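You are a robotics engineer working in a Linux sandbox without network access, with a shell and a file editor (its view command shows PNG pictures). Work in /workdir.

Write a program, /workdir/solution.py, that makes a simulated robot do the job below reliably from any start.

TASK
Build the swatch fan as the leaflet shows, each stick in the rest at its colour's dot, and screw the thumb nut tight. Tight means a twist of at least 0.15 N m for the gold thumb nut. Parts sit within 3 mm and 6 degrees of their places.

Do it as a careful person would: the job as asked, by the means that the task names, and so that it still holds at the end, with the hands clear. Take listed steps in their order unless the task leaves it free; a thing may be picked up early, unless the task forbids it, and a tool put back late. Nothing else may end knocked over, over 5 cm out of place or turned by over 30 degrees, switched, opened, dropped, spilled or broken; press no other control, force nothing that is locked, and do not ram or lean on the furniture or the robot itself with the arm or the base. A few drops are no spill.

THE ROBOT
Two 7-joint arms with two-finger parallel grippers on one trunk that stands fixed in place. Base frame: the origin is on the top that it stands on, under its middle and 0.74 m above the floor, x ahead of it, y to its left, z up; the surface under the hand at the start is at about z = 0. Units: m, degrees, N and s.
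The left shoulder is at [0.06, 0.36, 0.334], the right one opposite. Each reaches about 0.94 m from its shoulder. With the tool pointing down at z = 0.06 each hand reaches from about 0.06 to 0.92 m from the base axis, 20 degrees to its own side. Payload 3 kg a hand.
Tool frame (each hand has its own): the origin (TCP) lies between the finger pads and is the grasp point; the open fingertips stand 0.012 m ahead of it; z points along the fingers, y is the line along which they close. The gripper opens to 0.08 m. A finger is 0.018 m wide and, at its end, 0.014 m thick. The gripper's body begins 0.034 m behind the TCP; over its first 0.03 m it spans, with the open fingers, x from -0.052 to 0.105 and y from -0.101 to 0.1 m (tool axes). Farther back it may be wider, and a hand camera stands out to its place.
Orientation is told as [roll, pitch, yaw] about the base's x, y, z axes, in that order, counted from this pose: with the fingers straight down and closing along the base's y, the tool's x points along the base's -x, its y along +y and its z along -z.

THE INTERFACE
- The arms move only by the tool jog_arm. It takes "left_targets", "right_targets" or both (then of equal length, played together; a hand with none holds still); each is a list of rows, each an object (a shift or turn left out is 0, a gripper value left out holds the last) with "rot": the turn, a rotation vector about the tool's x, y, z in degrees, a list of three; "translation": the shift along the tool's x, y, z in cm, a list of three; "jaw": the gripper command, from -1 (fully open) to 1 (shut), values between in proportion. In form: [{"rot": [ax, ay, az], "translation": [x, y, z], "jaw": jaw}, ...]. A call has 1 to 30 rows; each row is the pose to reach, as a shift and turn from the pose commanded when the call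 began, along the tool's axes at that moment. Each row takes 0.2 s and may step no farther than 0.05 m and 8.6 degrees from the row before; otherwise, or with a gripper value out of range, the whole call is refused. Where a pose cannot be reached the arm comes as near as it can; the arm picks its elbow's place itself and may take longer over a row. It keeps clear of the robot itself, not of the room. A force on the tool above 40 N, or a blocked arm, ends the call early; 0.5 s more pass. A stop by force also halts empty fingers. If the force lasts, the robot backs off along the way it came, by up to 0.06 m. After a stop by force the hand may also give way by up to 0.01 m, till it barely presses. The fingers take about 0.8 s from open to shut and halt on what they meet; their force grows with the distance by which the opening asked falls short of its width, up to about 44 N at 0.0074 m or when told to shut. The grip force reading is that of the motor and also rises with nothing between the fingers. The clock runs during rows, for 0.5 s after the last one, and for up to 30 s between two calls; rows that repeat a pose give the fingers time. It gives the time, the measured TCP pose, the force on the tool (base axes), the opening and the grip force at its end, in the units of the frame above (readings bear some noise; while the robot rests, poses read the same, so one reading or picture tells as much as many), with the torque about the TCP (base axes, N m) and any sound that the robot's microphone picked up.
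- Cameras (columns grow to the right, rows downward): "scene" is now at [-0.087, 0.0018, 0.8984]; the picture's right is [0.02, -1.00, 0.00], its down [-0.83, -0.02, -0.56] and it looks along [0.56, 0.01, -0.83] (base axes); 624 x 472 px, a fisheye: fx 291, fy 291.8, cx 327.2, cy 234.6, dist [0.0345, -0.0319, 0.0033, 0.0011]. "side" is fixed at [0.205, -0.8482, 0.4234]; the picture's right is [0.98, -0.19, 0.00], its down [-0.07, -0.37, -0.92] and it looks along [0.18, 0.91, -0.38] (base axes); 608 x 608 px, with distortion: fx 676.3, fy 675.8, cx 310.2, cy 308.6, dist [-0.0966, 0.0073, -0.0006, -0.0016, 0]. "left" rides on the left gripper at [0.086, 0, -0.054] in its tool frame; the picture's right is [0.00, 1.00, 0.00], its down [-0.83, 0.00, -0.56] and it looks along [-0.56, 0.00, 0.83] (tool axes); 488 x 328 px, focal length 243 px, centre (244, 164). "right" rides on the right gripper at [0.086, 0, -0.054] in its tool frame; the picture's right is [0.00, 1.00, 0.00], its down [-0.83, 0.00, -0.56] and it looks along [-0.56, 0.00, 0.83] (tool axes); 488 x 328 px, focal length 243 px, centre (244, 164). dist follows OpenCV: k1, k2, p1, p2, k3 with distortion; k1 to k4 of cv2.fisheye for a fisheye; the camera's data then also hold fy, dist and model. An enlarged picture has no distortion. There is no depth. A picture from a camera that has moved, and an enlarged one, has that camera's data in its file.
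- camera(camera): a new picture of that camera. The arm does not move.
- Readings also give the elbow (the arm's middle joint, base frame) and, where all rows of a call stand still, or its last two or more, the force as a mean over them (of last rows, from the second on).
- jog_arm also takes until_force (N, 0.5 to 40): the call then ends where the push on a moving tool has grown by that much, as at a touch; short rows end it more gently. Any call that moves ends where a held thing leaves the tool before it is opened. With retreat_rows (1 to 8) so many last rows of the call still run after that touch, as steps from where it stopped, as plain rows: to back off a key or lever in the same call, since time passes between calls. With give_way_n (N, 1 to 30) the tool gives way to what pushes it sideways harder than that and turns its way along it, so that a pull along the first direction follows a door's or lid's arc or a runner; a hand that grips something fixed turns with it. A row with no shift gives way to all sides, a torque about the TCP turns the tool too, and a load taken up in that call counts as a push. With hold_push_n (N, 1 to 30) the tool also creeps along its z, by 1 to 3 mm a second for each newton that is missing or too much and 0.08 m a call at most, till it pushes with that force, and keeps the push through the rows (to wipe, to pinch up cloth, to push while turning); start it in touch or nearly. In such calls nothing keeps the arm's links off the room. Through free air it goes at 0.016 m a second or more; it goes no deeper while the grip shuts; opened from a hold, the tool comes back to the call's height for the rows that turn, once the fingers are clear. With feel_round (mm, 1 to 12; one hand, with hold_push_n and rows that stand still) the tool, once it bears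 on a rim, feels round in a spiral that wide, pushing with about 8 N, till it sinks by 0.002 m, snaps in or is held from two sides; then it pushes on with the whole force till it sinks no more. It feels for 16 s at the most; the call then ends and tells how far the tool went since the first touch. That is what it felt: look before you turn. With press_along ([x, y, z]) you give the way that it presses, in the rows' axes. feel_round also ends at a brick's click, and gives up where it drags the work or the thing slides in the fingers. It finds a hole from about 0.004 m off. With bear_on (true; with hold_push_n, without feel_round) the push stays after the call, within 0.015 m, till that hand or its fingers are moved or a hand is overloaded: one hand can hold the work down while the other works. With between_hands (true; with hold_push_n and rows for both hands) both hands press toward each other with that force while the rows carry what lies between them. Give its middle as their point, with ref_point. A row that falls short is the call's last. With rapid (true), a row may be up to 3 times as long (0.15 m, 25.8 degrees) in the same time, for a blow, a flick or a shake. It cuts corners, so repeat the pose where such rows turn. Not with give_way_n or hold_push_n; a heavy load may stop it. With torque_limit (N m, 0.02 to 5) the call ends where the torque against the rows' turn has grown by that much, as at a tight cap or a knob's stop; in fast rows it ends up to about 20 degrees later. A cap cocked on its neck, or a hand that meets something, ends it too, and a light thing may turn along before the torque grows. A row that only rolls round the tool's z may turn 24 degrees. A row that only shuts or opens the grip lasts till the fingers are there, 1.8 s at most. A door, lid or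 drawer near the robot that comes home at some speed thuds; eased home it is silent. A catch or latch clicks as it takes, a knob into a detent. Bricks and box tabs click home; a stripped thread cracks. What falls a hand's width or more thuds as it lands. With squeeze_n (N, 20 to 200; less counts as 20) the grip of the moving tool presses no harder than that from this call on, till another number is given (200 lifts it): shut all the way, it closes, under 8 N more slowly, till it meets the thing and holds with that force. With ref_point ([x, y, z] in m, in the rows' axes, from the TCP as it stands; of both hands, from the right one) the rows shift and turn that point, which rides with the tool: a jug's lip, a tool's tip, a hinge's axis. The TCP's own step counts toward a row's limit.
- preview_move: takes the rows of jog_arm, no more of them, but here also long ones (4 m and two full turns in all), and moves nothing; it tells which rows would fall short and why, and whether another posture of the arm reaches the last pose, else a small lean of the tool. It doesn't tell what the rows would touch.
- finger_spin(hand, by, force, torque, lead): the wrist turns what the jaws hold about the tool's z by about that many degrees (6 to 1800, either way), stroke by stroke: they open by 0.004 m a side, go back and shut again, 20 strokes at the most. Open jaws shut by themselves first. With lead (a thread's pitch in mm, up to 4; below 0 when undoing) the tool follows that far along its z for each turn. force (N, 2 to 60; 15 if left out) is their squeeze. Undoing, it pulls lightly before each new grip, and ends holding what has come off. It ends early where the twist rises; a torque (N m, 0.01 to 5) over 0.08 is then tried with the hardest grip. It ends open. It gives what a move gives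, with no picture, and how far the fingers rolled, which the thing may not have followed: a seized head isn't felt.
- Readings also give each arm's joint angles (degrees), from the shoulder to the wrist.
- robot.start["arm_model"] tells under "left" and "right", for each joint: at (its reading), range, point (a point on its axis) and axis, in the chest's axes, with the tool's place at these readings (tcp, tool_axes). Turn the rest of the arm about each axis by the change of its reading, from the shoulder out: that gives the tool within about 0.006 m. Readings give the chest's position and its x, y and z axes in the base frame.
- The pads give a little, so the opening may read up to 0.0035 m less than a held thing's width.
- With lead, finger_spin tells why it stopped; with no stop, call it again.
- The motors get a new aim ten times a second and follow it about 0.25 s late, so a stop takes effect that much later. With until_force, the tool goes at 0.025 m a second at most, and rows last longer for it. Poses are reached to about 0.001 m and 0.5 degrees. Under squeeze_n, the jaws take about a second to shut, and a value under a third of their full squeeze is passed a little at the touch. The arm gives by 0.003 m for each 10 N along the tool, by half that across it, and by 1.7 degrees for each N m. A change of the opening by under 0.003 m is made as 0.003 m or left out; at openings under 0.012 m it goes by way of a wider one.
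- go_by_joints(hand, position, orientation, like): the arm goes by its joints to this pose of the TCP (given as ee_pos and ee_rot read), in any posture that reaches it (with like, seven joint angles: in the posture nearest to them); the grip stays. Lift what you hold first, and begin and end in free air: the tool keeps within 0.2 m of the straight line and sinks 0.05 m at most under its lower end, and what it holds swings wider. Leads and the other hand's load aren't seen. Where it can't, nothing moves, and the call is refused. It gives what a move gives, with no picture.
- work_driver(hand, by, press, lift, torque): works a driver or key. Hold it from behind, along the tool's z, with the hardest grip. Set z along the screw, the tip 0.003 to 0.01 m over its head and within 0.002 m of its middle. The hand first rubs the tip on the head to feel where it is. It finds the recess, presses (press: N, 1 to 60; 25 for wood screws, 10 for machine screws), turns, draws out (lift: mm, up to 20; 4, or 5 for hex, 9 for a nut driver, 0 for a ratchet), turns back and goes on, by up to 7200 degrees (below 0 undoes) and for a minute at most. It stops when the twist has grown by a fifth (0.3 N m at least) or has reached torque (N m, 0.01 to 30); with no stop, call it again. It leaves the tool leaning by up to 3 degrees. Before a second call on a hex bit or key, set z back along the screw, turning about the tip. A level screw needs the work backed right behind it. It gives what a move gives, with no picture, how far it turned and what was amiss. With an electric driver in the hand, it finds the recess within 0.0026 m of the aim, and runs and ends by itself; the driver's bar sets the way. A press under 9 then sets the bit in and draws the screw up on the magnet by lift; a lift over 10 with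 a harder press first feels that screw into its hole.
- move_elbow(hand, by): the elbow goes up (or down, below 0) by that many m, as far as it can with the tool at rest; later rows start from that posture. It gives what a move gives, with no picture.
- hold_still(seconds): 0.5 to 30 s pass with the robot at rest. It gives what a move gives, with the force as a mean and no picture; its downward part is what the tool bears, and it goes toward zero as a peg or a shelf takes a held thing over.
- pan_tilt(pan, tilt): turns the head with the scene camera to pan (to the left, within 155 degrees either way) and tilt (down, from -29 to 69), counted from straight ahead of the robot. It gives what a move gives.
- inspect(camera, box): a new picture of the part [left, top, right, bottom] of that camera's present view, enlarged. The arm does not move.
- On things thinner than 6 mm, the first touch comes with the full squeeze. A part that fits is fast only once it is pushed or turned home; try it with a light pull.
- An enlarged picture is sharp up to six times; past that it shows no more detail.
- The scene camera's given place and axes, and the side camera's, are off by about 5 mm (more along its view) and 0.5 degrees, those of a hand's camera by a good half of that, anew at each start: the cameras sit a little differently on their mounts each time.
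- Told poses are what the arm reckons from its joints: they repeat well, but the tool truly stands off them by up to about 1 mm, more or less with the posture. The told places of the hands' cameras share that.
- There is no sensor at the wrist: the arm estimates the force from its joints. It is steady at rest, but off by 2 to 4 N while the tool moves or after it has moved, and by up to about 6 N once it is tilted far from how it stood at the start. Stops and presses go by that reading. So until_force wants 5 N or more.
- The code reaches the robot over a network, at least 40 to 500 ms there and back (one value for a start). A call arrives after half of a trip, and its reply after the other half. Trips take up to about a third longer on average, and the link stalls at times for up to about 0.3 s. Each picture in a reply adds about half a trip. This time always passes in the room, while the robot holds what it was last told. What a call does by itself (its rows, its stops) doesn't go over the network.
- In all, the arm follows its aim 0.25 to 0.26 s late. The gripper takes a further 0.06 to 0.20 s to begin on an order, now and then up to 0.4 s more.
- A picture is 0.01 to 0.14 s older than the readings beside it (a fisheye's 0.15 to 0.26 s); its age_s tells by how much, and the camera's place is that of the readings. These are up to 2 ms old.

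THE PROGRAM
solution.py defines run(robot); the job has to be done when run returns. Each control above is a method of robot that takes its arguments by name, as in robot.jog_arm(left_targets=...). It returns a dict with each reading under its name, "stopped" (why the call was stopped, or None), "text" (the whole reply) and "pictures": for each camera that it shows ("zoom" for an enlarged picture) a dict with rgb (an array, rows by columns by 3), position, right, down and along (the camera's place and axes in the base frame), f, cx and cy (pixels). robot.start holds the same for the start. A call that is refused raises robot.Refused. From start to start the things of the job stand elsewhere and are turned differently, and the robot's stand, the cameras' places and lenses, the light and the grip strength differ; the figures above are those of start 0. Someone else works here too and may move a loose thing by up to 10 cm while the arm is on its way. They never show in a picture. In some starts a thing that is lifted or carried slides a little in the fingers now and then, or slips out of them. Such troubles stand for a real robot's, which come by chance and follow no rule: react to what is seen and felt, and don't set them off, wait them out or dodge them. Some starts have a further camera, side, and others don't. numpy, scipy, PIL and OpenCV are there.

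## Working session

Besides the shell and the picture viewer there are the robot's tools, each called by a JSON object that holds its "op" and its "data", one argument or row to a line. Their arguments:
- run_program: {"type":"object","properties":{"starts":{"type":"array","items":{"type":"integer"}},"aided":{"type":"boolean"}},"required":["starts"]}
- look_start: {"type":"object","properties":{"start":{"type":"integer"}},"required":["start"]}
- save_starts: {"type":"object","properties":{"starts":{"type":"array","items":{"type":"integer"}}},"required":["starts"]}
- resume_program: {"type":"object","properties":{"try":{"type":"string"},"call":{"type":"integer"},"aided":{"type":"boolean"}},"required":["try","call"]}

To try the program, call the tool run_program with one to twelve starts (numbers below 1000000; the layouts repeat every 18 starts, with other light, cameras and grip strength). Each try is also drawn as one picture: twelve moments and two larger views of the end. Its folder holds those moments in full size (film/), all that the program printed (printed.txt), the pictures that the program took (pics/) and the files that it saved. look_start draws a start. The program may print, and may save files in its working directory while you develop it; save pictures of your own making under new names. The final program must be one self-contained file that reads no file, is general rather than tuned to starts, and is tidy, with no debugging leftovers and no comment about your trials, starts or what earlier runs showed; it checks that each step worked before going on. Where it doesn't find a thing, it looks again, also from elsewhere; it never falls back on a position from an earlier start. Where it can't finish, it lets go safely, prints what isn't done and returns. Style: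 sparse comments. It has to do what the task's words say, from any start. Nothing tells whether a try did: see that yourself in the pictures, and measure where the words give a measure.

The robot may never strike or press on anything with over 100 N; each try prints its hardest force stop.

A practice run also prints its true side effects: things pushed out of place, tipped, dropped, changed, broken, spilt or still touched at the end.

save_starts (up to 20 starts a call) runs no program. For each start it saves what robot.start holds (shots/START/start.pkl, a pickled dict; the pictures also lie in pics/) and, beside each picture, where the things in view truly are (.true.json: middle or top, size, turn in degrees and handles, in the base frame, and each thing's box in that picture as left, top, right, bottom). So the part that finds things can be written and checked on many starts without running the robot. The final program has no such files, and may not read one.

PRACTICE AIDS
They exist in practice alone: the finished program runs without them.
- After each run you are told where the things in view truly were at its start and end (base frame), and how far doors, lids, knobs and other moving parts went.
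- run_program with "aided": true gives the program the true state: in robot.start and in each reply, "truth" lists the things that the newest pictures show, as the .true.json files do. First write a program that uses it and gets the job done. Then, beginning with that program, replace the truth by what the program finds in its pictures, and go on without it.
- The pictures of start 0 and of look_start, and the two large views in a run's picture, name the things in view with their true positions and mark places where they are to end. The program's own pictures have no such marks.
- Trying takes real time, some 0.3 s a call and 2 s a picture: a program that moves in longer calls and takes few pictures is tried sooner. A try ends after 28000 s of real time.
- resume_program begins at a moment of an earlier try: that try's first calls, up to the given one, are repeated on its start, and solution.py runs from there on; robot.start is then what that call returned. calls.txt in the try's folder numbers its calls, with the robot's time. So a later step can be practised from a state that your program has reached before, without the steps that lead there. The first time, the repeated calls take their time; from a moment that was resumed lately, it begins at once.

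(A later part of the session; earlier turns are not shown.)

```bash
cd /workdir && cat p1_see.py
```

```text
"""Builds the swatch fan: seven sticks over the post into their rests, then the thumb nut.

Lengths are in mm and angles in degrees. Poses are 4x4 matrices in the base frame.
"""
from collections import Counter
from contextlib import suppress
from itertools import product

import cv2
import numpy as np
from scipy.ndimage import gaussian_filter1d, map_coordinates
from scipy.optimize import least_squares
from scipy.spatial.transform import Rotation

# The leaflet's order, from the lowest rest to the highest, with each colour's hue.
HUES = {'purple': 270, 'blue': 226, 'teal': 180, 'green': 120, 'yellow': 50, 'orange': 17, 'red': 357}
ORDER = list(HUES)

# Stand: origin on the table under the post, x toward the middle dot.
PLATE_TOP, COLLAR_TOP, POST_TOP = 14.0, 24.0, 57.0
RIM, BACK, DOT_RING, REST_STEP = 140.9, 35.6, 133.0, 25.0
# Stick: origin in the middle of the eye on the top face, x toward the nail.
THICK, WIDTH, NAIL = 3.0, 11.0, 16.0
# Nut: origin in the middle of the top face.
NUT_HIGH, NUT_WIDE = 14.0, 25.0


class Trouble(Exception):
    """A step did not work."""


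def pose(x=0.0, y=0.0, z=0.0, yaw=0.0, pitch=0.0, roll=0.0):
    out = np.eye(4)
    out[:3, :3] = Rotation.from_euler('xyz', [roll, pitch, yaw], degrees=True).as_matrix()
    out[:3, 3] = x, y, z
    return out


def parts_of(T):
    """The arguments of pose() that give T."""
    return np.r_[T[:3, 3], Rotation.from_matrix(T[:3, :3]).as_euler('xyz', degrees=True)[::-1]]


def inv(T):
    return np.linalg.inv(T)


def carry(T, points):
    return np.asarray(points, float) @ T[:3, :3].T + T[:3, 3]


def at_height(T, z):
    out = T.copy()
    out[2, 3] = z
    return out


def apart(A, B):
    """Distance and angle between two poses."""
    D = inv(A) @ B
    return np.linalg.norm(D[:3, 3]), np.degrees(Rotation.from_matrix(D[:3, :3]).magnitude())


def wrap(angle):
    return (angle + 180) % 360 - 180


def rest_angle(index):
    return REST_STEP * (3 - index)


def seat(index):
    """The pose of a stick in its rest, relative to the stand."""
    return pose(z=COLLAR_TOP + THICK * (index + 1), yaw=rest_angle(index))


def face(T, toward=None):
    """What takes a stick's pose to that of its upper face, or of the face that looks toward a point, and back."""
    shown = T[2, 2] if toward is None else carry(inv(T), toward)[2]
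    return np.eye(4) if shown > 0 else OVER


OVER = pose(z=-THICK, roll=180)


# ---------------------------------------------------------------- pictures

RED, GREEN, WHITE, CHROMA = range(4)


class View:
    """A pinhole picture and the pose of its camera."""

    def __init__(self, picture, correction=np.eye(4), free_below=None):
        axes = np.array([picture['right'], picture['down'], picture['along']]).T
        self.told = np.eye(4)
        self.told[:3, :3] = Rotation.from_matrix(axes).as_matrix()
        self.told[:3, 3] = 1000 * np.asarray(picture['position'])
        self.camera = self.told @ correction
        self.f = picture['f']
        self.middle = np.array([picture['cx'], picture['cy']]) - 0.5
        self.rgb = np.asarray(picture['rgb'], np.float32)
        low, high = self.rgb.min(2), self.rgb.max(2)
        self.planes = np.array([self.rgb[..., 0], self.rgb[..., 1], low, high - low])
        self.size = np.array(self.rgb.shape[1::-1])
        self.last_row = self.size[1] if free_below is None else self.middle[1] + self.f * free_below

    def project(self, points, camera=None):
        local = carry(inv(self.camera if camera is None else camera), points)
        return self.middle + self.f * local[..., :2] / np.maximum(local[..., 2:], 1.0)

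    def shows(self, pixels, margin=2):
        return ((pixels > margin) & (pixels < self.size - 1 - margin)).all(-1)

    def colours(self, points):
        pixels = self.project(points)
        return np.stack([map_coordinates(self.rgb[..., c], pixels[:, ::-1].T, order=1) for c in range(3)], 1)

    def plan(self, low, high, z, step):
        """The plane at height z as seen from above: its points, their colours, and which are in view."""
        x, y = np.meshgrid(np.arange(low[0], high[0], step), np.arange(low[1], high[1], step), indexing='ij')
        points = np.dstack([x, y, np.full_like(x, z)])
        pixels = self.project(points).astype(np.float32)
        blur = step * self.f / (self.camera[2, 3] - z) / 3
        rgb = cv2.GaussianBlur(self.rgb, (0, 0), max(blur, 0.3))
        rgb = cv2.remap(rgb, pixels[..., 0], pixels[..., 1], cv2.INTER_LINEAR, borderMode=cv2.BORDER_REPLICATE)
        return points, rgb, self.shows(pixels) & (pixels[..., 1] < self.last_row)


# ---------------------------------------------------------------- edge models

def edges(points, normals, z, plane, sign, wall=0.0):
    """Rows of x, y, z, outward normal, picture plane, sign of its change (0: any), height of the wall below."""
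    points = np.asarray(points, float)
    normals = np.broadcast_to(np.asarray(normals, float), points.shape)
    one = np.ones(len(points))
    return np.c_[points, z * one, normals, plane * one, sign * one, wall * one]


def arc(radius, angles, *rest, middle=(0, 0), inward=False):
    out = np.c_[np.cos(np.radians(angles)), np.sin(np.radians(angles))]
    return edges(np.add(middle, radius * out), -out if inward else out, *rest)


def line(start, end, count, normal, *rest):
    return edges(np.linspace(start, end, count), normal, *rest)


DOTS = np.array([carry(pose(yaw=rest_angle(i)), [DOT_RING, 0, PLATE_TOP]) for i in range(7)])

OUTLINE = np.vstack(
    [arc(RIM, np.arange(-88, 89, 2), PLATE_TOP, RED, 1, PLATE_TOP),
     line((-BACK, -132), (-BACK, 132), 45, (-1, 0), PLATE_TOP, RED, 1, PLATE_TOP)]
    + [line((-30, s * RIM), (0, s * RIM), 7, (0, s), PLATE_TOP, RED, 1, PLATE_TOP) for s in (1, -1)])

EYE = [arc(8.5, np.arange(48, 313, 11), 0, WHITE, -1, THICK),
       arc(3.5, np.arange(0, 360, 18), 0, WHITE, -1, THICK, inward=True)]

LABEL_SIDE = np.vstack(
    EYE + [line((40, -3), (40, 3), 7, (-1, 0), 0, WHITE, 1), line((80, -3), (80, 3), 5, (1, 0), 0, WHITE, 1)]
    + [line((a, s * 5.5), (b, s * 5.5), n, (0, s), 0, WHITE, -1, THICK)
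       for s in (1, -1) for a, b, n in ((10, 37, 12), (83, 92, 4))]
    + [line((43, s * 4.5), (77, s * 4.5), 8, (0, s), 0, WHITE, 1) for s in (1, -1)])

PLAIN_SIDE = np.vstack(
    EYE + [line((102, -4), (102, 4), 10, (1, 0), 0, WHITE, -1, THICK)]
    + [line((10, s * 5.5), (94, s * 5.5), 25, (0, s), 0, WHITE, -1, THICK) for s in (1, -1)])

# Each end of the nut: pairs of its sharp inner circles and its knurled rim.
ROUND = np.arange(0, 360, 8)
NUT_FACE = [(arc(3.3, ROUND, 0, GREEN, -1, inward=True), arc(11.9, ROUND, -0.6, plane, 0, 9))
            for plane in (CHROMA, WHITE)]
NUT_FOOT = [(np.vstack([arc(radius, ROUND, 0, GREEN, 0) for radius in (4.3, 8)]), arc(11.9, ROUND, -4.6, WHITE, 0, 9))]


def stand_edges(covered):
    rings = [arc(5.0, np.arange(0, 360, 30), PLATE_TOP, CHROMA, -1, middle=dot[:2]) for dot in DOTS[covered:]]
    return np.vstack([OUTLINE] + rings)


class Trace:
    """The picture's edges near those of a model at a guessed pose."""

    def __init__(self, view, model, T, reach):
        points = model[:, :3].copy()
        normals = np.c_[model[:, 3:5], np.zeros(len(model))]
        sight = carry(inv(T), view.camera[:3, 3]) - points
        walled = (sight * normals).sum(1) / np.abs(sight[:, 2]) * model[:, 7]
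        points[walled > 0, 2] -= model[walled > 0, 7]
        pixels = view.project(carry(T, points))
        along = view.project(carry(T, points + np.cross(normals, [0, 0, 0.1]))) - pixels
        across = along[:, ::-1] * [1, -1] / (np.linalg.norm(along, axis=1, keepdims=True) + 1e-9)
        scale = 10 * ((view.project(carry(T, points + 0.1 * normals)) - pixels) * across).sum(1)
        across *= np.sign(scale)[:, None]
        span = np.clip(reach * np.abs(scale), 2, 40)
        steps = np.arange(-span.max() - 2, span.max() + 2, 0.5)
        samples = pixels[:, None] + across[:, None] * steps[:, None]
        planes = np.broadcast_to(model[:, 5:6], samples.shape[:2])
        profile = map_coordinates(view.planes, [planes, samples[..., 1], samples[..., 0]], order=1, mode='nearest')
        slope = 2 * gaussian_filter1d(profile, 1.8, axis=1, order=1)
        slope = np.where(model[:, 6:7], slope * model[:, 6:7], np.abs(slope))
        liking = slope * np.maximum(1 - 0.4 * (steps / span[:, None]) ** 2, 0) * (np.abs(steps) <= span[:, None])
        rows, best = np.arange(len(model)), liking.argmax(1).clip(1, len(steps) - 2)
        before, peak, after = (slope[rows, best + k] for k in (-1, 0, 1))
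        shift = steps[best] + np.clip(0.25 * (before - after) / np.minimum(before - 2 * peak + after, -1e-6), -0.5, 0.5)
        self.view, self.points, self.across, self.scale = view, points, across, np.abs(scale)
        self.found = pixels + across * shift[:, None]
        self.noise = max(0.4, 0.2 * reach * np.median(self.scale))
        self.in_view = view.shows(pixels)
        self.used = self.in_view & (peak > 2.0) & (np.abs(shift) < span)
        self.weight = np.where(walled > 0.25, 0.25, 1.0)

    def misses(self, T, camera=None):
        return ((self.view.project(carry(T, self.points), camera) - self.found) * self.across).sum(1)

    def residuals(self, T, camera=None):
        return (self.misses(T, camera) * self.weight)[self.used]

    def matched(self, T, slack):
        return self.used & (np.abs(self.misses(T)) < np.maximum(0.8, slack * self.scale) / self.weight ** 0.5)


def soften(residuals, scale):
    """Residuals whose squares grow only slowly beyond scale."""
    return np.sign(residuals) * scale * np.sqrt(np.log1p((residuals / scale) ** 2))


def fit(views, model, guess, spread, reaches):
    """Moves a model onto the pictures' edges. spread is the guess's doubt in the terms of pose()."""
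    free = np.flatnonzero(spread)
    doubt = np.asarray(spread, float)[free]

    def moved(values):
        change = np.zeros(6)
        change[free] = values * doubt
        return guess @ pose(*change)

    def residuals(values):
        T = moved(values)
        return np.concatenate([soften(t.residuals(T), t.noise) / t.noise for t in traces] + [values])

    values = np.zeros(len(free))
    for reach in reaches:
        traces = [Trace(view, model, moved(values), reach) for view in views]
        values = least_squares(residuals, values, method='lm', max_nfev=60).x
    return moved(values), traces[-1]


# ---------------------------------------------------------------- finding things

def peaks(scores, places, least, gap, count):
    """Indices of the best scores whose places lie apart."""
    chosen = []
    for i in np.argsort(-scores)[:2000]:
        if scores[i] < least or len(chosen) == count:
            break
        if all(np.linalg.norm(places[i] - places[j]) > gap for j in chosen):
            chosen.append(i)
    return chosen


def hsv(rgb):
    """Hue in degrees, saturation and value, along the first axis."""
    flat = cv2.cvtColor(np.asarray(rgb, np.float32).reshape(1, -1, 3), cv2.COLOR_RGB2HSV)
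    return np.moveaxis(flat.reshape(np.shape(rgb)), -1, 0)


def colour_name(hue):
    return min(HUES, key=lambda name: abs(wrap(hue - HUES[name])))


def track_stand(view, guess, covered, spread=(8, 8, 1, 3, 0, 0), reaches=(8, 4, 2, 1.5)):
    """The stand's pose near a guess, or None. Where sticks cover the dots, their labels count instead."""
    T, trace = fit([view], stand_edges(covered), guess, spread, reaches)
    good, seen = trace.matched(T, 1.2), trace.in_view & (trace.found[:, 1] < view.last_row)
    rim, back, dots = slice(0, 89), slice(89, len(OUTLINE)), slice(len(OUTLINE), None)
    marks = carry(T, [carry(seat(i), [60, 0, 0]) if i < covered else DOTS[i] for i in range(7)])
    hues, tints, _ = hsv(view.colours(marks))
    right = np.array([colour_name(hue) == name for hue, name in zip(hues, ORDER)])
    labels = (right & (tints > 0.35) & view.shows(view.project(marks)))[:covered]
    round_dots = good[dots].reshape(-1, 12).sum(1) >= 8
    agreeing = labels.sum() + (round_dots & right[covered:]).sum() - (round_dots & ~right[covered:]).sum()
    rim_holds = good[rim].sum() >= max(14, 0.45 * seen[rim].sum())
    back_holds = good[back].sum() >= max(10, 0.4 * seen[back].sum())
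    return T if rim_holds and agreeing >= (1 if back_holds else 2) else None


def find_stand(view, covered, low, high, step=4.0):
    """The stand's pose, from its dark outline and its row of dots."""
    points, rgb, seen = view.plan(low, high, PLATE_TOP, step)
    slope = np.array(np.gradient(cv2.GaussianBlur(np.log(rgb[..., 0] + 10), (0, 0), 0.8)))
    slope *= cv2.erode(seen.astype(np.uint8), np.ones((5, 5))) / np.maximum(np.hypot(*slope), 0.15)
    hue, tint, value = hsv(rgb)
    chroma = (tint * value).clip(0, 255).astype(np.uint8)
    spot = seen * (1 - (cv2.medianBlur(chroma, 7) + 8.0) / (chroma + 8.0)).clip(0)
    spots = [cv2.dilate(spot * (np.abs(wrap(hue - HUES[name])) < 20), np.ones((3, 3))) for name in ORDER]
    half = int(150 / step) + 1
    scores, yaws = np.zeros(seen.shape), np.zeros(seen.shape)
    for yaw in range(0, 360, 3):
        turn = pose(yaw=yaw)[:2, :2]
        cells = tuple(np.rint(OUTLINE[:, :2] @ turn.T / step + half).astype(int).T)
        shifts = np.rint(DOTS[:, :2] @ turn.T / step).astype(int)
        score = sum(0.06 * np.roll(image, -shift, (0, 1)) for image, shift in zip(spots, shifts))
        for axis in (0, 1):
            kernel = np.zeros((2 * half + 1, 2 * half + 1))
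            np.add.at(kernel, cells, OUTLINE[:, 3:5] @ turn[axis] / len(OUTLINE))
            score = score + cv2.filter2D(slope[axis], -1, kernel, borderType=cv2.BORDER_CONSTANT)
        yaws[score > scores] = yaw
        scores = np.maximum(scores, score)
    places = points.reshape(-1, 3)[:, :2]
    for i in peaks(scores.ravel(), places, 0.3, 20, 3):
        T = track_stand(view, pose(*places[i], 0, yaws.flat[i]), covered, (8, 8, 8, 4, 0.3, 0.3))
        if T is not None:
            return T
    return None


def stick_colour(view, T):
    """The name of a stick's colour, from its label or, face down, its nail, judged against its white shaft."""
    def colours(frame, along, across=(0,)):
        return view.colours(carry(frame, list(product(along, across, [0]))))

    if face(T) is OVER:
        paint, white = np.median(colours(T, (108, 113, 118), (-4, 0, 4)), 0), colours(T @ OVER, range(46, 76, 3))
        around = np.vstack([colours(T, (108, 113, 118), (-13, 13)), colours(T, [134], (-4, 0, 4))])
        if np.median(np.linalg.norm(np.log((around + 10) / (paint + 10)), axis=1)) < 0.3:
            return None
    else:
        paint, white = np.median(colours(T, range(46, 76, 3)), 0), colours(T, (26, 30, 34, 85, 88, 91))
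    white = np.median(white, 0) + 1
    hue, tint, _ = hsv(paint / np.sqrt(white / white.max() / [1.0, 0.96, 0.9]))
    return colour_name(hue) if tint > 0.25 and white.min() > 0.55 * white.max() else None


def track_stick(view, guess, spread, reaches, hidden=(0, 0), least=0.6):
    """A stick's pose near a guess, or None. hidden is a stretch of its length that isn't in view."""
    turn = face(guess, view.camera[:3, 3])
    model = PLAIN_SIDE if turn is OVER else LABEL_SIDE
    model = model[(model[:, 0] <= hidden[0]) | (model[:, 0] > hidden[1])]
    T, trace = fit([view], model, guess @ turn, spread, reaches)
    good = trace.matched(T, 0.5)
    ends, eye = np.abs(model[:, 4]) < 0.5, trace.in_view & (model[:, 0] < 9)
    if good.sum() < least * max(trace.in_view.sum(), 0.7 * len(model)) or good[ends].sum() < 4:
        return None
    return None if turn is OVER and good[eye].sum() < 0.6 * eye.sum() else T @ turn


def find_sticks(view, low, high, z, step=1.5):
    """Rough poses of the sticks in view by colour, from the pattern of white and coloured parts on either face."""
    points, rgb, seen = view.plan(low, high, z, step)
    white = rgb.min(2)
    around = cv2.medianBlur(white.clip(0, 255).astype(np.uint8), 25)
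    cells = np.argwhere(seen & (white > 1.2 * around + 8) & (white > 0.55 * rgb.max(2)))
    cells = cells[(cells.sum(1) % 2 == 0)]
    level = np.log(white + 12)
    tint = 1 - white / (rgb.max(2) + 1)
    groups = {'shaft': [(x, 0) for x in (11, 17, 23, 29, 35)] + [(0, 6), (0, -6)], 'gap': [(85, 0), (91, 0)],
              'label': [(x, y) for x in (45, 60, 75) for y in (2, -2)], 'nail': [(106, 3), (106, -3), (115, 0)],
              'left': [(x, 10) for x in (15, 33, 88)], 'right': [(x, -10) for x in (15, 33, 88)],
              'ring': [(-6, 0), (0, 6), (0, -6)], 'eye': [(0, 0), (-12, 0)]}
    scores, yaws = np.zeros((2, len(cells))), np.zeros((2, len(cells)))
    for yaw in range(0, 360, 3):
        turn = pose(yaw=yaw)[:2, :2]

        def mean(image, name):
            offsets = np.rint((np.array(groups[name]) - [35, 0]) @ turn.T / step).astype(int)
            index = (cells[:, None] + offsets).clip(0, np.array(seen.shape) - 1)
            return image[index[..., 0], index[..., 1]].mean(1)

        shaft, gap, label, nail, left, right, ring, eye = (mean(level, name) for name in groups)
        sides, bare = np.maximum(left, right), mean(tint, 'shaft')
        score = np.array([
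            np.min([shaft - label, gap - label, gap - nail, 1.5 * ((shaft + gap) / 2 - sides),
                    2.5 * (mean(tint, 'label') - bare)], 0),
            np.min([label - nail, gap - nail, 1.5 * (np.min([shaft, label, gap], 0) - sides), 1.5 * (ring - eye),
                    2.5 * (mean(tint, 'nail') - bare)], 0)])
        yaws[score > scores] = yaw
        scores = np.maximum(scores, score)
    places = points[cells[:, 0], cells[:, 1]]
    found = {}
    for side, turn in enumerate((np.eye(4), OVER)):
        for i in peaks(scores[side], places, 0.3, 12, 14):
            guess = pose(*places[i], yaws[side, i]) @ pose(-35) @ turn
            T = track_stick(view, guess, (5, 3, 12, 3, 5, 8), (6, 3, 2, 1), least=0.5)
            colour = None if T is None else stick_colour(view, T)
            if colour:
                found.setdefault(colour, T)
    return found


def track_nut(views, guess, spread, reaches, end=NUT_FACE):
    """The middle of the nut's upper end near a guess, or None. From straight above, its hole tells no height."""
    x, y, z = views[-1].camera[:3, 3] - guess[:3, 3]
    slanted = np.hypot(x, y) > z / 3
    finer = np.multiply(spread, [1, 1, slanted, slanted, slanted, slanted])
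    for circles, knurl in end:
        T = fit(views, np.vstack([circles, knurl]), guess, spread, reaches)[0]
        T = fit(views, circles, T, finer, (1, 0.6))[0]
        last, inner = fit(views[-1:], circles, T, finer, (1, 0.6))
        rim = Trace(views[-1], knurl, last, 1.5)
        share = rim.matched(last, 0.9).sum() / max(rim.in_view.sum(), len(knurl) / 2)
        if share + inner.matched(last, 0.3).mean() > (1.45 if slanted else 1.25):
            return T
    return None


def find_nut(view, low, high, z, step=1.0):
    """The nut's rough pose, from its dark hole and its round face, which is gold or glares."""
    points, rgb, _ = view.plan(low, high, z, step)
    seen = view.shows(view.project(points))
    hue, tint, value = hsv(rgb)
    cells = np.argwhere(seen & (value < 0.85 * cv2.medianBlur(value.clip(0, 255).astype(np.uint8), 15)))
    if not len(cells):
        return None

    def ring(image, radius):
        angles = np.arange(12) * np.pi / 6
        offsets = np.rint(radius / step * np.c_[np.cos(angles), np.sin(angles)]).astype(int)
        index = (cells[:, None] + offsets).clip(0, np.array(seen.shape) - 1)
        return image[index[..., 0], index[..., 1]]

    gold, level = tint * (np.abs(hue - 45) < 17), np.log(rgb + 10)
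    shine = np.maximum(gold, 0.4 * (value > 225))
    face = np.minimum(np.sort(np.c_[ring(shine, 6), ring(shine, 9)], 1)[:, 3], np.sort(ring(gold, 10), 1)[:, 8])
    hole = ring(level[..., 0], 5.5).min(1) - ring(level[..., 0], 1.5).mean(1)
    rim = np.sort(np.linalg.norm(ring(level, 9) - ring(level, 15), axis=2), 1)[:, 5]
    scores = np.min([2 * (face - 0.15), 1.5 * hole, rim], 0)
    places = points[cells[:, 0], cells[:, 1]]
    best = peaks(scores, places, 0.25, 10, 1)
    return pose(*places[best[0]]) if best else None


def find_post_tip(view, guess, step=0.1):
    """The middle of the post's flat, chamfered tip near a guess, and how clearly it stands out."""
    points, rgb, _ = view.plan(guess[:2] - 6, guess[:2] + 6, guess[2], step)
    down, across = np.gradient(cv2.GaussianBlur(np.log(rgb + 20), (0, 0), 1.2), axis=(0, 1))
    score = 0
    for angle in np.radians(np.arange(0, 360, 7.5)):
        c, s = np.cos(angle), np.sin(angle)
        radial = np.linalg.norm(c * down + s * across, axis=2)
        radial = radial / (radial + 0.02)
        for radius, weight in ((2.0, 1.0), (1.4, -0.5), (0.9, -0.5)):
            shift = -round(radius * c / step), -round(radius * s / step)
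            score = score + weight / 48 * np.roll(radial, shift, (0, 1))
    score[np.linalg.norm(points - guess, axis=2) > 2.5] = -1
    best = np.unravel_index(score.argmax(), score.shape)
    return points[best], score[best]
```

```bash
cd /workdir && cat p2_arm.py; cat det.sh brief.sh; cat dev.py
```

```text
# ---------------------------------------------------------------- arms

# A hand's pose is that of an upright frame at the TCP whose x points away from its camera.
DOWN = np.diag([-1.0, 1.0, -1.0])
FINGER = 12.0
HOVER, HIGH = 115.0, 310.0
BODY = np.array([[-105, 0, 70], [0, 100, 60], [0, -100, 60], [52, 0, 60]])
WRIST = np.array([0, 0, 210])


def crowding(T):
    """Grows where a hand at this pose, or its wrist, comes near a shoulder, the head's pole or the leaflet."""
    x, y, z = carry(T, np.vstack([BODY, WRIST])).T
    shoulder = np.hypot(x - 60, np.abs(y) - 360)
    excess = np.r_[125 - shoulder, (200 - shoulder[-1]) / 2, 75 - np.hypot(x, y), (x - 0.45 * z - 405) / 5]
    return np.sum((excess.clip(0) / 2) ** 2)


def slab(T, start, end, half, z=0.0):
    """Points on a rectangle along the x axis of a pose."""
    x, y = np.meshgrid(np.linspace(start, end, int(end - start) // 3 + 2), np.linspace(-half, half, int(half) + 1))
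    return carry(T, np.c_[x.ravel(), y.ravel(), np.full(x.size, z)])


def headroom(T, opening, points):
    """How much farther a hand at this pose could go along its fingers before it meets one of the points."""
    x, y, z = carry(inv(T), points).T
    fingers = (np.abs(x) < 10.5) & (np.abs(y) < opening / 2 + 15)
    body = (x > -108) & (x < 55) & (np.abs(y) < 104)
    return min(-FINGER - z[fingers].max(initial=-99), 28 - z[body].max(initial=-99))


class Chain:
    """An arm's joints, for choosing its posture."""

    def __init__(self, start, name, side):
        model, chest = start['arm_model'][name], np.array(start['chest position'])
        self.side = side
        self.at, self.axes = np.array(model['at']), np.array(model['axis'])
        self.low, self.high = np.array(model['range']).T
        self.points = 1000 * (np.array(model['point']) + chest)
        self.tcp, self.tool = 1000 * (np.array(model['tcp']) + chest), np.array(model['tool_axes']).T @ DOWN

    def forward(self, joints):
        """The hand's pose and the place of each joint."""
        axes, shift, places, T = np.eye(3), np.zeros(3), [], np.eye(4)
        for point, axis, angle in zip(self.points, self.axes, np.radians(joints - self.at)):
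            places.append(axes @ point + shift)
            axes = axes @ cv2.Rodrigues(axis * angle)[0]
            shift = places[-1] - axes @ point
        T[:3, :3], T[:3, 3] = axes @ self.tool, axes @ self.tcp + shift
        return T, places

    def strain(self, joints, places):
        """Grows with a twisted arm, and near joint limits, the head's pole, the other shoulder and the side."""
        room = np.minimum(joints - self.low, self.high - joints)
        forearm = np.linspace(places[3], places[4], 4)
        pole = np.hypot(forearm[:, 0] + 0.12 * forearm[:, 2], forearm[:, 1])
        shoulder = np.linalg.norm(places[4][:2] - self.points[0, :2] * [1, -1])
        excess = np.r_[([25, 20, 25, 13, 25, 15, 26] - room) / [5, 5, 5, 4, 5, 4, 6], (48 - joints[3]) / 5,
                       (170 - pole) / 20, (190 - shoulder) / 5, (abs(places[3][1]) - 420) / 20]
        return np.r_[joints[[2, 4]] / [30, 50], excess.clip(0)]

    def solve(self, T, seed):
        """The strain and the joint angles of an easy posture near seed."""
        def misses(joints):
            hand, places = self.forward(joints)
            turn = cv2.Rodrigues(hand[:3, :3] @ T[:3, :3].T)[0].ravel()
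            return np.r_[(hand[:3, 3] - T[:3, 3]) / 2, 200 * turn, self.strain(joints, places)]

        best = least_squares(misses, np.clip(seed, self.low + 2, self.high - 2), bounds=(self.low, self.high),
                             max_nfev=60, ftol=1e-4)
        return 2 * best.cost, best.x

    def easiest(self, T):
        x, y = T[:2, 3] - self.points[0, :2]
        bearing = np.degrees(np.arctan2(y, x))
        wrist = wrap(self.side * (parts_of(T)[3] - bearing) + 45) - 45
        return self.solve(T, [-self.side * bearing, 10, 0, 135, 0, 40, wrist])


class Arm:
    def __init__(self, robot, name):
        self.robot, self.name = robot, name
        self.side = 1 if name == 'left' else -1
        self.chain = Chain(robot.start, name, self.side)
        self.offset = np.zeros(3)
        self.read(robot.start)
        self.aim, self.shut = self.pose, False
        self.lens = View(robot.camera(camera=name)['pictures'][name])
        self.mount = inv(self.pose) @ self.lens.told
        self.correction, self.calibrated = np.eye(4), False
        self.rest = pose(570, 360 * self.side, HIGH + 20)
        self.gate = pose(340, 0, HIGH)
        self.unreached = []

    def read(self, reply):
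        place = 1000 * np.array(reply[self.name + '_ee_pos']) - self.offset
        self.pose = pose(*place, *reply[self.name + '_ee_rot'][::-1])
        self.joints = np.array(reply[self.name + '_joint angles'])
        self.opening = 1000 * reply[self.name + '_opening']
        self.twist = reply[self.name + '_ft_torque'][2]
        self.stopped = reply['stopped']

    def learn_offset(self, views):
        """Tells the steady offset of the pose readings from the camera's place on the turning hand."""
        terms = np.vstack([np.c_[np.eye(2), view.hand[:2, :2]] for view in views])
        gaps = np.concatenate([(view.reading - view.hand)[:2, 3] for view in views])
        x, y, ahead, aside = np.linalg.lstsq(terms, gaps, rcond=None)[0]
        self.offset += x, y, 0
        self.mount = pose(-ahead, -aside) @ self.mount

    def effort(self, T):
        """How hard it is to work at a pose and to hover over it."""
        strain, joints = self.chain.easiest(T)
        high = at_height(T, HOVER)
        balks = sum(np.linalg.norm(carry(high, WRIST) - carry(goal, WRIST)) < 25 for goal in self.unreached)
        return max(strain, self.chain.solve(high, joints)[0]) + crowding(T) + 5 * balks

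    def arrived(self, reply, goal):
        self.read(reply)
        there = not self.stopped and max(apart(self.pose, goal)) < 4
        self.aim = goal if there else self.pose
        return there

    def jog(self, goal, shift, turn, count, settle, grip, **options):
        rows = [dict(rot=(DOWN @ turn * part).tolist(), translation=(DOWN @ shift * part / 10).tolist(), **grip)
                for part in np.minimum(np.arange(1, count + settle + 1) / count, 1)]
        return self.arrived(self.robot.jog_arm(**{self.name + '_targets': rows}, **options), goal)

    def move(self, goal, step=20.0, settle=1, **options):
        """Goes straight to a pose, in rows of about step mm. Tells whether it got there."""
        change = inv(self.aim) @ goal
        shift, turn = change[:3, 3], Rotation.from_matrix(change[:3, :3]).as_rotvec(degrees=True)
        count = np.ceil(max(np.linalg.norm(shift) / step, np.linalg.norm(turn) / min(8, step / 2)))
        return self.jog(goal, shift, turn, int(np.clip(count, 1, 30 - settle)), settle, {}, **options)

    def go(self, goal, step=20.0, settle=1, **options):
        if not self.move(goal, step, settle, **options):
            raise Trouble(f'the {self.name} hand did not get to its goal')

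    def roll(self, yaw, sink=0.0, step=8.0, settle=1, **options):
        """Turns the hand about its fingers, also by more than half a turn."""
        count = max(int(np.ceil(abs(yaw) / step)), 1)
        return self.jog(self.aim @ pose(z=-sink, yaw=yaw), [0, 0, -sink], [0, 0, yaw], count, settle, {}, **options)

    def grip(self, opening, **options):
        self.jog(self.aim, np.zeros(3), np.zeros(3), 1, 3, {'jaw': 1 - opening / 40}, **options)
        self.shut = opening == 0

    def rise(self, z, step=20.0):
        if self.aim[2, 3] < z - 1:
            self.move(at_height(self.aim, z), step)

    def swing(self, T, joints):
        """Goes to a pose by the joints. Tells whether the robot found a way."""
        try:
            reply = self.robot.go_by_joints(hand=self.name, position=((T[:3, 3] + self.offset) / 1000).tolist(),
                                            orientation=parts_of(T)[:2:-1].tolist(), like=joints.tolist())
        except self.robot.Refused:
            return False
        return self.arrived(reply, T)

    def travel(self, goal, posture=None):
        """Goes through free air to a pose and posture, in stages that neither sink nor swing out ahead."""
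        first, begin, end = self.joints, parts_of(self.pose), parts_of(goal)
        last = (self.chain.easiest(goal) if posture is None else self.chain.solve(goal, posture))[1]
        count = int(np.max(np.abs(last - first) / [30, 30, 40, 30, 40, 40, 120])) + 1
        for part in np.arange(1, count + 1) / count:
            joints = first + (last - first) * part
            stage = self.chain.forward(joints)[0] if part < 1 else goal.copy()
            stage[[0, 2], 3] = min(stage[0, 3], max(begin[0], end[0])), max(stage[2, 3], min(begin[2], end[2]))
            there = self.swing(stage, joints)
            # Jogged toward a tight fold, the arm would swing its elbow out.
            if not there and not self.stopped and joints[3] < max(150, self.joints[3] - 5):
                x, y, z, _, pitch, roll = begin + (end - begin) * part
                there = self.move(pose(x, y, z, parts_of(stage)[3], pitch, roll), 15)
            if self.stopped or part == 1 and not there:
                raise Trouble(f'the {self.name} arm did not get to its goal')

    @property
    def parked(self):
        return apart(self.pose, self.rest)[0] < 20

    def park(self):
        if not self.parked:
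            self.rise(HOVER)
            self.travel(self.gate)
            self.travel(self.rest)

    def look(self, at=None, zoom=3.0):
        """A view from the hand's camera, whole or enlarged about a point."""
        if at is None:
            picture = self.robot.camera(camera=self.name)['pictures'][self.name]
        else:
            half = self.lens.size / zoom / 2
            middle = self.lens.project(at, self.pose @ self.mount @ self.correction).clip(half, self.lens.size - half)
            box = [int(round(edge)) for edge in (*middle - half, *middle + half)]
            picture = self.robot.inspect(camera=self.name, box=box)['pictures']['zoom']
        view = View(picture, self.correction, free_below=0.26)
        view.hand, view.reading = view.told @ inv(self.mount), self.pose
        return view
#!/bin/bash
grep -v "notice\|POSTURE\|  stand\|calib\|offset\|  held\|  tip\|centred\|in_seat" /workdir/runs/$1/detail.txt | sed 's/ {.*//; s/stopped in row/row/; s/(\(left\|right\) hand): the force on the tool//; s/; the command.*//; s/TEXT.*heard/heard/' | cut -c1-170
#!/bin/bash
for d in /workdir/runs/$1; do echo "=== $(basename $d)"; grep -v "^   \(held\|in_seat [0-9]* True\|stand\|stick\|tip\|notice\|nut\|twist\|strokes\|calib\|pinch\)" $d/detail.txt | sed 's/ {.*}//; s/the commanded pose.*//' | cut -c1-${2:-230} | awk '/^CHOOSE/{printf "[%s %s %s] ",$2,$3,$4; c=1; next}{if(c)print ""; c=0; print}'; grep "^   pinch" $d/detail.txt | head -1; grep "^   twist" $d/detail.txt | awk '{printf "%s ",$3}'; echo; done


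# ================================================================ dev harness
import pickle, traceback
np.set_printoptions(precision=2, suppress=True, linewidth=170)
LOG = []
import builtins
DETAIL = []
def print(*a, **k):
    line = ' '.join(str(x) for x in a); DETAIL.append(line)
    if not line.startswith(('  ', 'CHOOSE')) or 'heard' in line: builtins.print(line[:200])
ARM_MODEL = {'left': {'at': [25.87, 15.21, 4.44, 101.84, -1.31, 63.01, 30.79], 'range': [[-164.0, 164.0], [-99.0, 99.0], [-164.0, 164.0], [6.0, 174.0], [-164.0, 164.0], [-33.0, 179.0], [-209.0, 119.0]], 'point': [[0.06, 0.36, 0.0], [0.06, 0.36, 0.0], [0.1346, 0.3238, 0.305], [0.2032, 0.2834, 0.2834], [0.5304, 0.091, 0.1825], [0.5304, 0.091, 0.1825], [0.606, 0.046, 0.0755]], 'axis': [[0.0, 0.0, -1.0], [0.4363, 0.8998, 0.0], [-0.2361, 0.1145, -0.965], [0.5023, 0.8645, -0.0203], [-0.7657, 0.4556, 0.454], [0.5113, 0.8594, 0.0001], [0.0002, -0.0002, 1.0]], 'slides': [False, False, False, False, False, False, False], 'tcp': [0.606, 0.046, -0.0245], 'tool_axes': [[-1.0, -0.0006, 0.0002], [-0.0006, 1.0, 0.0002], [-0.0002, 0.0002, -1.0]]}, 'right': {'at': [-1.0, -40.21, -1.16, 156.46, -0.99, 63.82, -1.47], 'range': [[-164.0, 164.0], [-99.0, 99.0], [-164.0, 164.0], [6.0, 174.0], [-164.0, 164.0], [-33.0, 179.0], [-209.0, 119.0]], 'point': [[0.06, -0.36, 0.0], [0.06, -0.36, 0.0], [-0.144, -0.3564, 0.2414], [-0.081, -0.3592, 0.2946], [0.2997, -0.3705, 0.1987], [0.2997, -0.3705, 0.1987], [0.3875, -0.373, 0.0916]], 'axis': [[0.0, 0.0, 1.0], [0.0174, 0.9998, 0.0], [-0.6454, 0.0113, 0.7637], [0.0329, 0.9994, 0.0131], [0.8965, -0.0237, -0.4424], [0.0253, 0.9997, -0.0024], [-0.0014, -0.0023, -1.0]], 'slides': [False, False, False, False, False, False, False], 'tcp': [0.3874, -0.3732, -0.0084], 'tool_axes': [[-1.0, -0.0004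, 0.0014], [-0.0004, 1.0, -0.0023], [-0.0014, -0.0023, -1.0]]}}
class Spy:
    def __init__(s, r): s._r = r; s.start = {'arm_model': ARM_MODEL, **r.start}; s.Refused = r.Refused; s.n = 0
    def __getattr__(s, name):
        f = getattr(s._r, name)
        def call(**kw):
            s.n += 1
            try: r = f(**kw)
            except s.Refused as e:
                print('  #', s.n, name, 'REFUSED', str(e)[:200]); raise
            s.last = r
            h = kw.get('hand') or next((k[:-8] for k in kw if k.endswith('_targets')), None)
            if h and (VERBOSE and name!='go_by_joints' or r['stopped'] or name == 'finger_spin'):
                print('  #', s.n, name, h, r['t'], r[h+'_ee_pos'], r[h+'_ee_rot'], r[h+'_joint angles'] if name=='go_by_joints' else '', 'F', r[h+'_force'], r[h+'_opening'], r[h+'_grasp_force'], (r['stopped'] or '')[:150])
            if name == 'finger_spin' or 'sound' in r['text'].lower() or 'heard' in r['text'].lower(): print('     TEXT', ' | '.join(l for l in r['text'].split('\n') if not l.startswith(('left_','right_','chest','head','t:')))[:600])
            return r
        return call
VERBOSE = False
def trace(owner, name, show):
    f = owner[name] if isinstance(owner, dict) else getattr(owner, name)
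    def g(*a, **k):
        r = f(*a, **k); show(r, *a); return r
    owner.__setitem__(name, g) if isinstance(owner, dict) else setattr(owner, name, g)
P = lambda T: None if T is None else parts_of(T)
def keep(view, tag, **k):
    LOG.append(dict(tag=tag, n=SPY.n, told=view.told, camera=view.camera, f=view.f, middle=view.middle, rgb=cv2.imencode('.png', view.rgb.astype(np.uint8))[1] if tag in ('look', 'notice') else None, hand=getattr(view,'hand',None), last_row=view.last_row, **k))
trace(Job, 'see_stand', lambda r, j, v, *a: (print('   stand', SPY.n, P(r)[:4]), keep(v, 'stand', T=r, seated=j.seated)))
trace(Job, 'see_stick', lambda r, j, v, *a: (print('   stick', SPY.n, P(r)), keep(v, 'stick', T=r)))
trace(Job, 'see_held_stick', lambda r, j, v, *a: (print('   held', SPY.n, P(inv(j.held))[:5], 'eye', r[:3, 3] - j.places.get('stand', np.eye(4))[:3, 3]), keep(v, 'held', T=r)))
trace(globals(), 'find_post_tip', lambda r, v, g: (print('   tip', SPY.n, r[0] - g, round(r[1], 2)), keep(v, 'tip', guess=g, r=r)))
trace(globals(), 'camera_correction', lambda r, *a: print('   calib', P(r[0]), P(r[1])[:4], r[2]))
trace(globals(), 'in_seat', lambda r, S, T, i: print('   in_seat', SPY.n, r, (carry(inv(S @ seat(i)) @ T, [[0, 0, 0], [88, 0, 0]]) - [[0, 0, 0], [88, 0, 0]]).ravel()))
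trace(Arm, 'learn_offset', lambda r, a, v: print('   offset', a.name, a.offset, a.mount[:3, 3]))
trace(Job, 'centre', lambda r, j, *a: print('   centred', SPY.n, r))
trace(Job, 'notice', lambda r, j, v: (print('   notice', SPY.n, {k: P(T)[[0, 1, 3]].round().astype(int).tolist() for k, T in j.places.items()}), keep(v, 'notice')))
trace(Job, 'choose', lambda r, j, n, o: print('CHOOSE', n, *((r[0].name, '/'.join(map(str, r[1:]))) if isinstance(r, tuple) else (getattr(r, 'name', r),)), {(k[0].name[0] + '/'.join(map(str, k[1:])) if isinstance(k, tuple) else getattr(k, 'name', k)): round(float(v), 1) for k, v in o.items() if v < 20}))
trace(Job, 'plan_strokes', lambda r, j, a: print('   strokes', a.name, round(r[0], 1), r[1:]))
trace(Job, 'see_nut', lambda r, j, *v: print('   nut', SPY.n, P(j.places['nut'])[:3], 'in hand', P(inv(v[-1].hand) @ j.places['nut'])[:3], 'OVER' if r else ''))
trace(Job, 'see_held_nut', lambda r, j: print('   held nut', SPY.n, P(j.held)[:3], r[:3, 3] - j.places['stand'][:3, 3]))
trace(Job, 'pinch', lambda r, j, a, *k: print('   pinch', SPY.n, a.opening, SPY.last[a.name + '_grasp_force']))
trace(Job, 'see_nut_on_post', lambda r, j, *v: print('   nut on post', SPY.n, None if r is None else r[:3, 3] - j.places['stand'][:3, 3]))
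trace(Arm, 'arrived', lambda r, a, reply, goal: r or a.stopped or print('  # SHORT', SPY.n, a.name, P(goal), P(a.pose), a.joints))
trace(Arm, 'swing', lambda r, a, T, q: r and np.abs(a.joints - q).max() > 12 and print('  # POSTURE', SPY.n, a.name, q.round(), a.joints.round()))
_grip = Arm.grip
def grip(a, opening, **k):
    t = a.twist; _grip(a, opening, **k)
    if opening == 34: print('   twist', SPY.n, round(t - a.twist, 2))
Arm.grip = grip
trace(Arm, 'look', lambda v, a, *r: keep(v, 'look'))
_run = run
def run(robot):
    global SPY
    SPY = Spy(robot)
    try: _run(SPY)
    except Exception: print(traceback.format_exc())
    print('END t', SPY.last.get('t'), 'calls', SPY.n)
    pickle.dump(LOG, open('log.pkl', 'wb')); open('detail.txt', 'w').write('\n'.join(DETAIL) + '\n')
trace(globals(), 'settled', lambda r, v, T, p: print('   settled', SPY.n, P(r), r is not T))
```

```bash
cd /workdir && ./det.sh 052_start142 | head -150; ls runs/052_start142
```

```text
CHOOSE purple right 0
   stick 26 [283.73 192.96  21.76   8.7    1.48  -3.75]
   stick 28 [283.51 193.02  21.83   8.61   1.5   -4.32]
   stick 30 [283.66 192.72  20.71   8.59   0.77  -2.15]
   stick 32 [283.33 192.63  20.08   8.63   0.22  -0.45]
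   pinch 34 9.799999999999999 28.9
     heard: thud
TEST DROP purple call 37 0.49 [284.  98. 110. -11.]
purple stick: let go for the test
CHOOSE purple view left 0
   stick 70 [284.08 106.47   2.72 -18.06   0.48   2.13]
   settled 70 [283.95 106.52   3.   -18.08   0.     1.2 ] True
CHOOSE purple right 0/60
   settled 79 [284.45 107.79   3.   -18.28   0.     0.32] True
   settled 81 [284.27 107.77   3.   -18.25   0.    -0.1 ] True
   pinch 84 9.799999999999999 28.8
CHOOSE purple place 0
put back 90
CHOOSE purple left 12
   stick 99 [283.16 191.26  20.29   9.06   0.64  -0.22]
   stick 101 [283.26 191.26  19.8    9.05   0.1    0.06]
   stick 103 [283.03 191.36  19.78   9.01   0.16  -0.32]
   pinch 105 10.1 29.1
CHOOSE blue left 0
   stick 131 [ 247.8  -285.96   19.83   -7.19    0.23    1.21]
   stick 133 [ 247.76 -286.11   19.83   -7.17    0.04    0.95]
   stick 135 [ 247.77 -285.98   19.41   -7.19   -0.09    0.9 ]
   pinch 137 10.200000000000001 28.9
     heard: thud
TEST DROP blue call 141 0.82 [262. -63. 110. -46.]
blue stick: let go for the test
CHOOSE blue view left 0
   stick 157 [261.01 -54.07  16.91 -46.84   0.47  -0.24]
   settled 157 [260.93 -54.01  17.   -46.89   0.     0.12] True
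CHOOSE blue left 0/86
   settled 160 [260.75 -54.11  17.   -46.92   0.     0.39] True
   settled 162 [261.02 -53.88  17.   -46.87   0.     0.4 ] True
   pinch 165 9.799999999999999 29.3
CHOOSE blue place 0
put back 172
CHOOSE blue left 12
   stick 180 [ 247.67 -285.75   20.32   -7.21    0.53   -0.36]
   stick 182 [ 247.55 -285.56   20.01   -7.21    0.3     0.5 ]
   stick 184 [ 247.45 -285.85   20.06   -7.17    0.16    0.77]
   pinch 186 10.200000000000001 28.4
CHOOSE teal left 0
   stick 210 [ 242.82 -326.58   20.3    -7.16    0.56    1.5 ]
   stick 212 [ 242.8  -326.61   20.47   -7.19    0.38    1.44]
   stick 214 [ 242.69 -326.32   19.81   -7.17    0.12    1.01]
   stick 216 [ 242.62 -326.67   19.55   -7.15   -0.11    0.74]
   pinch 218 9.799999999999999 29.2
TEST DROP teal call 221 0.26 [ 249. -253.  111.  -26.]
teal stick: let go for the test
CHOOSE teal view left 0
   stick 238 [ 255.61 -245.64   22.8   -24.88    1.76    2.03]
   settled 238 [ 255.45 -245.66   24.    -24.79    2.75    1.37] True
CHOOSE teal left 0/112
   settled 241 [ 255.43 -245.79   24.    -24.79    2.75    0.34] True
   settled 243 [ 255.4  -245.82   24.    -24.84    2.75    0.11] True
   pinch 246 15.8 28.8
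CHOOSE teal place 0
  # 250 jog_arm left 441.4 [0.3533, -0.341, 0.0261] [0.0, -0.1, -7.3]  F [-1.1, -0.4, 2.0] 0.0157 29.3 row 16  changed by as much as was asked
put back 252
CHOOSE teal left 12
   stick 261 [ 242.26 -327.52   20.9    -7.16    0.66   -0.15]
   stick 263 [ 242.25 -327.41   20.34   -7.19    0.49    0.3 ]
   stick 265 [ 242.12 -327.57   19.9    -7.2     0.11    0.19]
   pinch 267 10.1 28.7
CHOOSE green left 22
   stick 301 [270.61 274.97  21.07   8.69   1.25  -4.7 ]
   stick 303 [270.74 274.98  20.47   8.68   0.5   -4.97]
   stick 305 [270.82 274.86  20.37   8.71   0.58  -3.55]
   stick 307 [270.76 274.74  20.12   8.71   0.33  -1.99]
   pinch 309 10.200000000000001 29.2
TEST DROP green call 312 0.23 [273. 233. 108. -17.]
green stick: let go for the test
CHOOSE green view right 0
   stick 328 [273.32 233.86  24.78 -18.33   2.74  -2.77]
   settled 328 [273.54 233.89  23.65 -18.41   2.    -0.61] True
CHOOSE green right 0/78
   settled 331 [273.43 233.57  23.65 -18.53   2.     0.  ] True
   settled 333 [273.23 233.52  23.62 -18.52   2.     0.29] True
   pinch 336 9.799999999999999 29.2
CHOOSE green place 0
put back 342
CHOOSE green left 30
   stick 355 [270.51 273.1   20.93   8.73   1.24  -0.36]
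   stick 357 [269.81 273.    20.6    8.77   0.57   0.35]
   stick 359 [270.21 272.84  20.11   8.74   0.3    0.82]
   pinch 361 10.200000000000001 29.2
CHOOSE yellow left 0
   stick 395 [289.7  150.33  19.59   8.71   0.31   0.19]
   stick 397 [289.59 149.94  19.61   8.71   0.14   0.01]
   stick 399 [289.64 150.09  19.33   8.7   -0.06   0.11]
   pinch 401 9.799999999999999 29.7
     heard: thud
TEST DROP yellow call 404 0.7 [279.  68. 111. -88.]
yellow stick: let go for the test
CHOOSE yellow view right 0
   stick 419 [ 257.31   76.18    2.64  -26.85   -3.31 -177.65]
   settled 419 [ 257.31   76.18    2.64  -26.85   -3.31 -177.65] False
CHOOSE yellow drag right (0, 0, 270)/(60, 180)
  # 425 jog_arm right 753.6 [0.2576, 0.0767, 0.0161] [0.0, -0.1, -117.0]  F [1.4, -0.1, 1.5] 0.0 22.5 row 18  changed by as much as was asked
CHOOSE yellow view right 0
   stick 431 [ 206.04  102.98    1.61  -26.85    1.37 -177.95]
   settled 431 [ 205.99  102.93    0.    -26.86    0.   -179.74] True
CHOOSE yellow right 0/40
   settled 434 [205.76 102.64   0.   -26.83   0.   179.87] True
   pinch 439 9.799999999999999 29.0
turned over 465
CHOOSE yellow place 1
  # 470 jog_arm left 852.6 [0.3144, -0.3358, 0.0277] [-0.1, 0.1, -7.2]  F [0.1, -1.1, 0.5] 0.0098 28.8 row 15  changed by as much as was asked
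put back 472
CHOOSE yellow left 12
   stick 481 [ 243.25 -327.11   21.24   -7.16    1.16   -0.3 ]
   stick 483 [ 242.85 -327.25   20.25   -7.14    0.2     0.54]
   stick 485 [ 242.61 -327.17   20.1    -7.19    0.19    0.33]
   pinch 487 10.1 28.8
CHOOSE orange left 0
   stick 518 [ 253.4  -243.1    19.7    -7.18    0.18   -1.56]
   stick 520 [ 253.32 -243.26   20.29   -7.12    0.54   -1.39]
   stick 522 [ 253.2  -243.2    19.94   -7.13    0.12   -0.57]
   stick 524 [ 253.3  -243.07   19.58   -7.16   -0.02    0.28]
   pinch 526 9.799999999999999 28.6
TEST DROP orange call 530 0.93 [ 265.  -17.  111. -144.]
orange stick: let go for the test
CHOOSE orange view left 0
   stick 546 [ 237.1    -7.53   17.5  -127.63    0.52    2.85]
   settled 546 [ 237.13   -7.57   17.   -127.67    0.      0.12] True
CHOOSE orange drag left (112, 0, 270)/(30, 315)
  # 550 jog_arm left 996.5 [0.1686, -0.0962, 0.0307] [0.0, -0.2, 142.5]  F [-1.2, -0.8, 0.2] 0.0 22.7 row 14  changed by as much as was asked
CHOOSE orange view left 0
   stick 554 [ 232.39  -33.65   16.15 -143.63   -0.36   -2.55]
   settled 554 [ 232.34  -33.38   17.   -143.58    0.     -0.76] True
CHOOSE orange left 0/112
   settled 557 [ 232.48  -32.97   17.   -143.32    0.     -0.32] True
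   settled 559 [ 232.86  -32.99   17.   -143.44    0.     -0.07] True
   pinch 562 15.8 28.9
CHOOSE orange place 0
put back 569
CHOOSE orange left 12
   stick 576 [ 253.13 -242.61   20.24   -7.58    0.27   -1.04]
   stick 578 [ 253.   -242.89   20.19   -7.6     0.19   -0.15]
   stick 580 [ 252.86 -242.76   19.9    -7.61    0.04    0.26]
   pinch 582 10.200000000000001 28.6
CHOOSE red right 0
   stick 617 [277.35 234.52  21.23   8.65   1.03  -5.04]
   stick 619 [277.43 234.45  22.05   8.57   1.8   -5.06]
   stick 621 [277.37 234.48  20.84   8.55   0.85  -3.39]
   stick 623 [277.41 234.26  20.41   8.56   0.24  -1.86]
calls.txt
detail.txt
film
film.png
log.pkl
pics
printed.txt
solution.py
```

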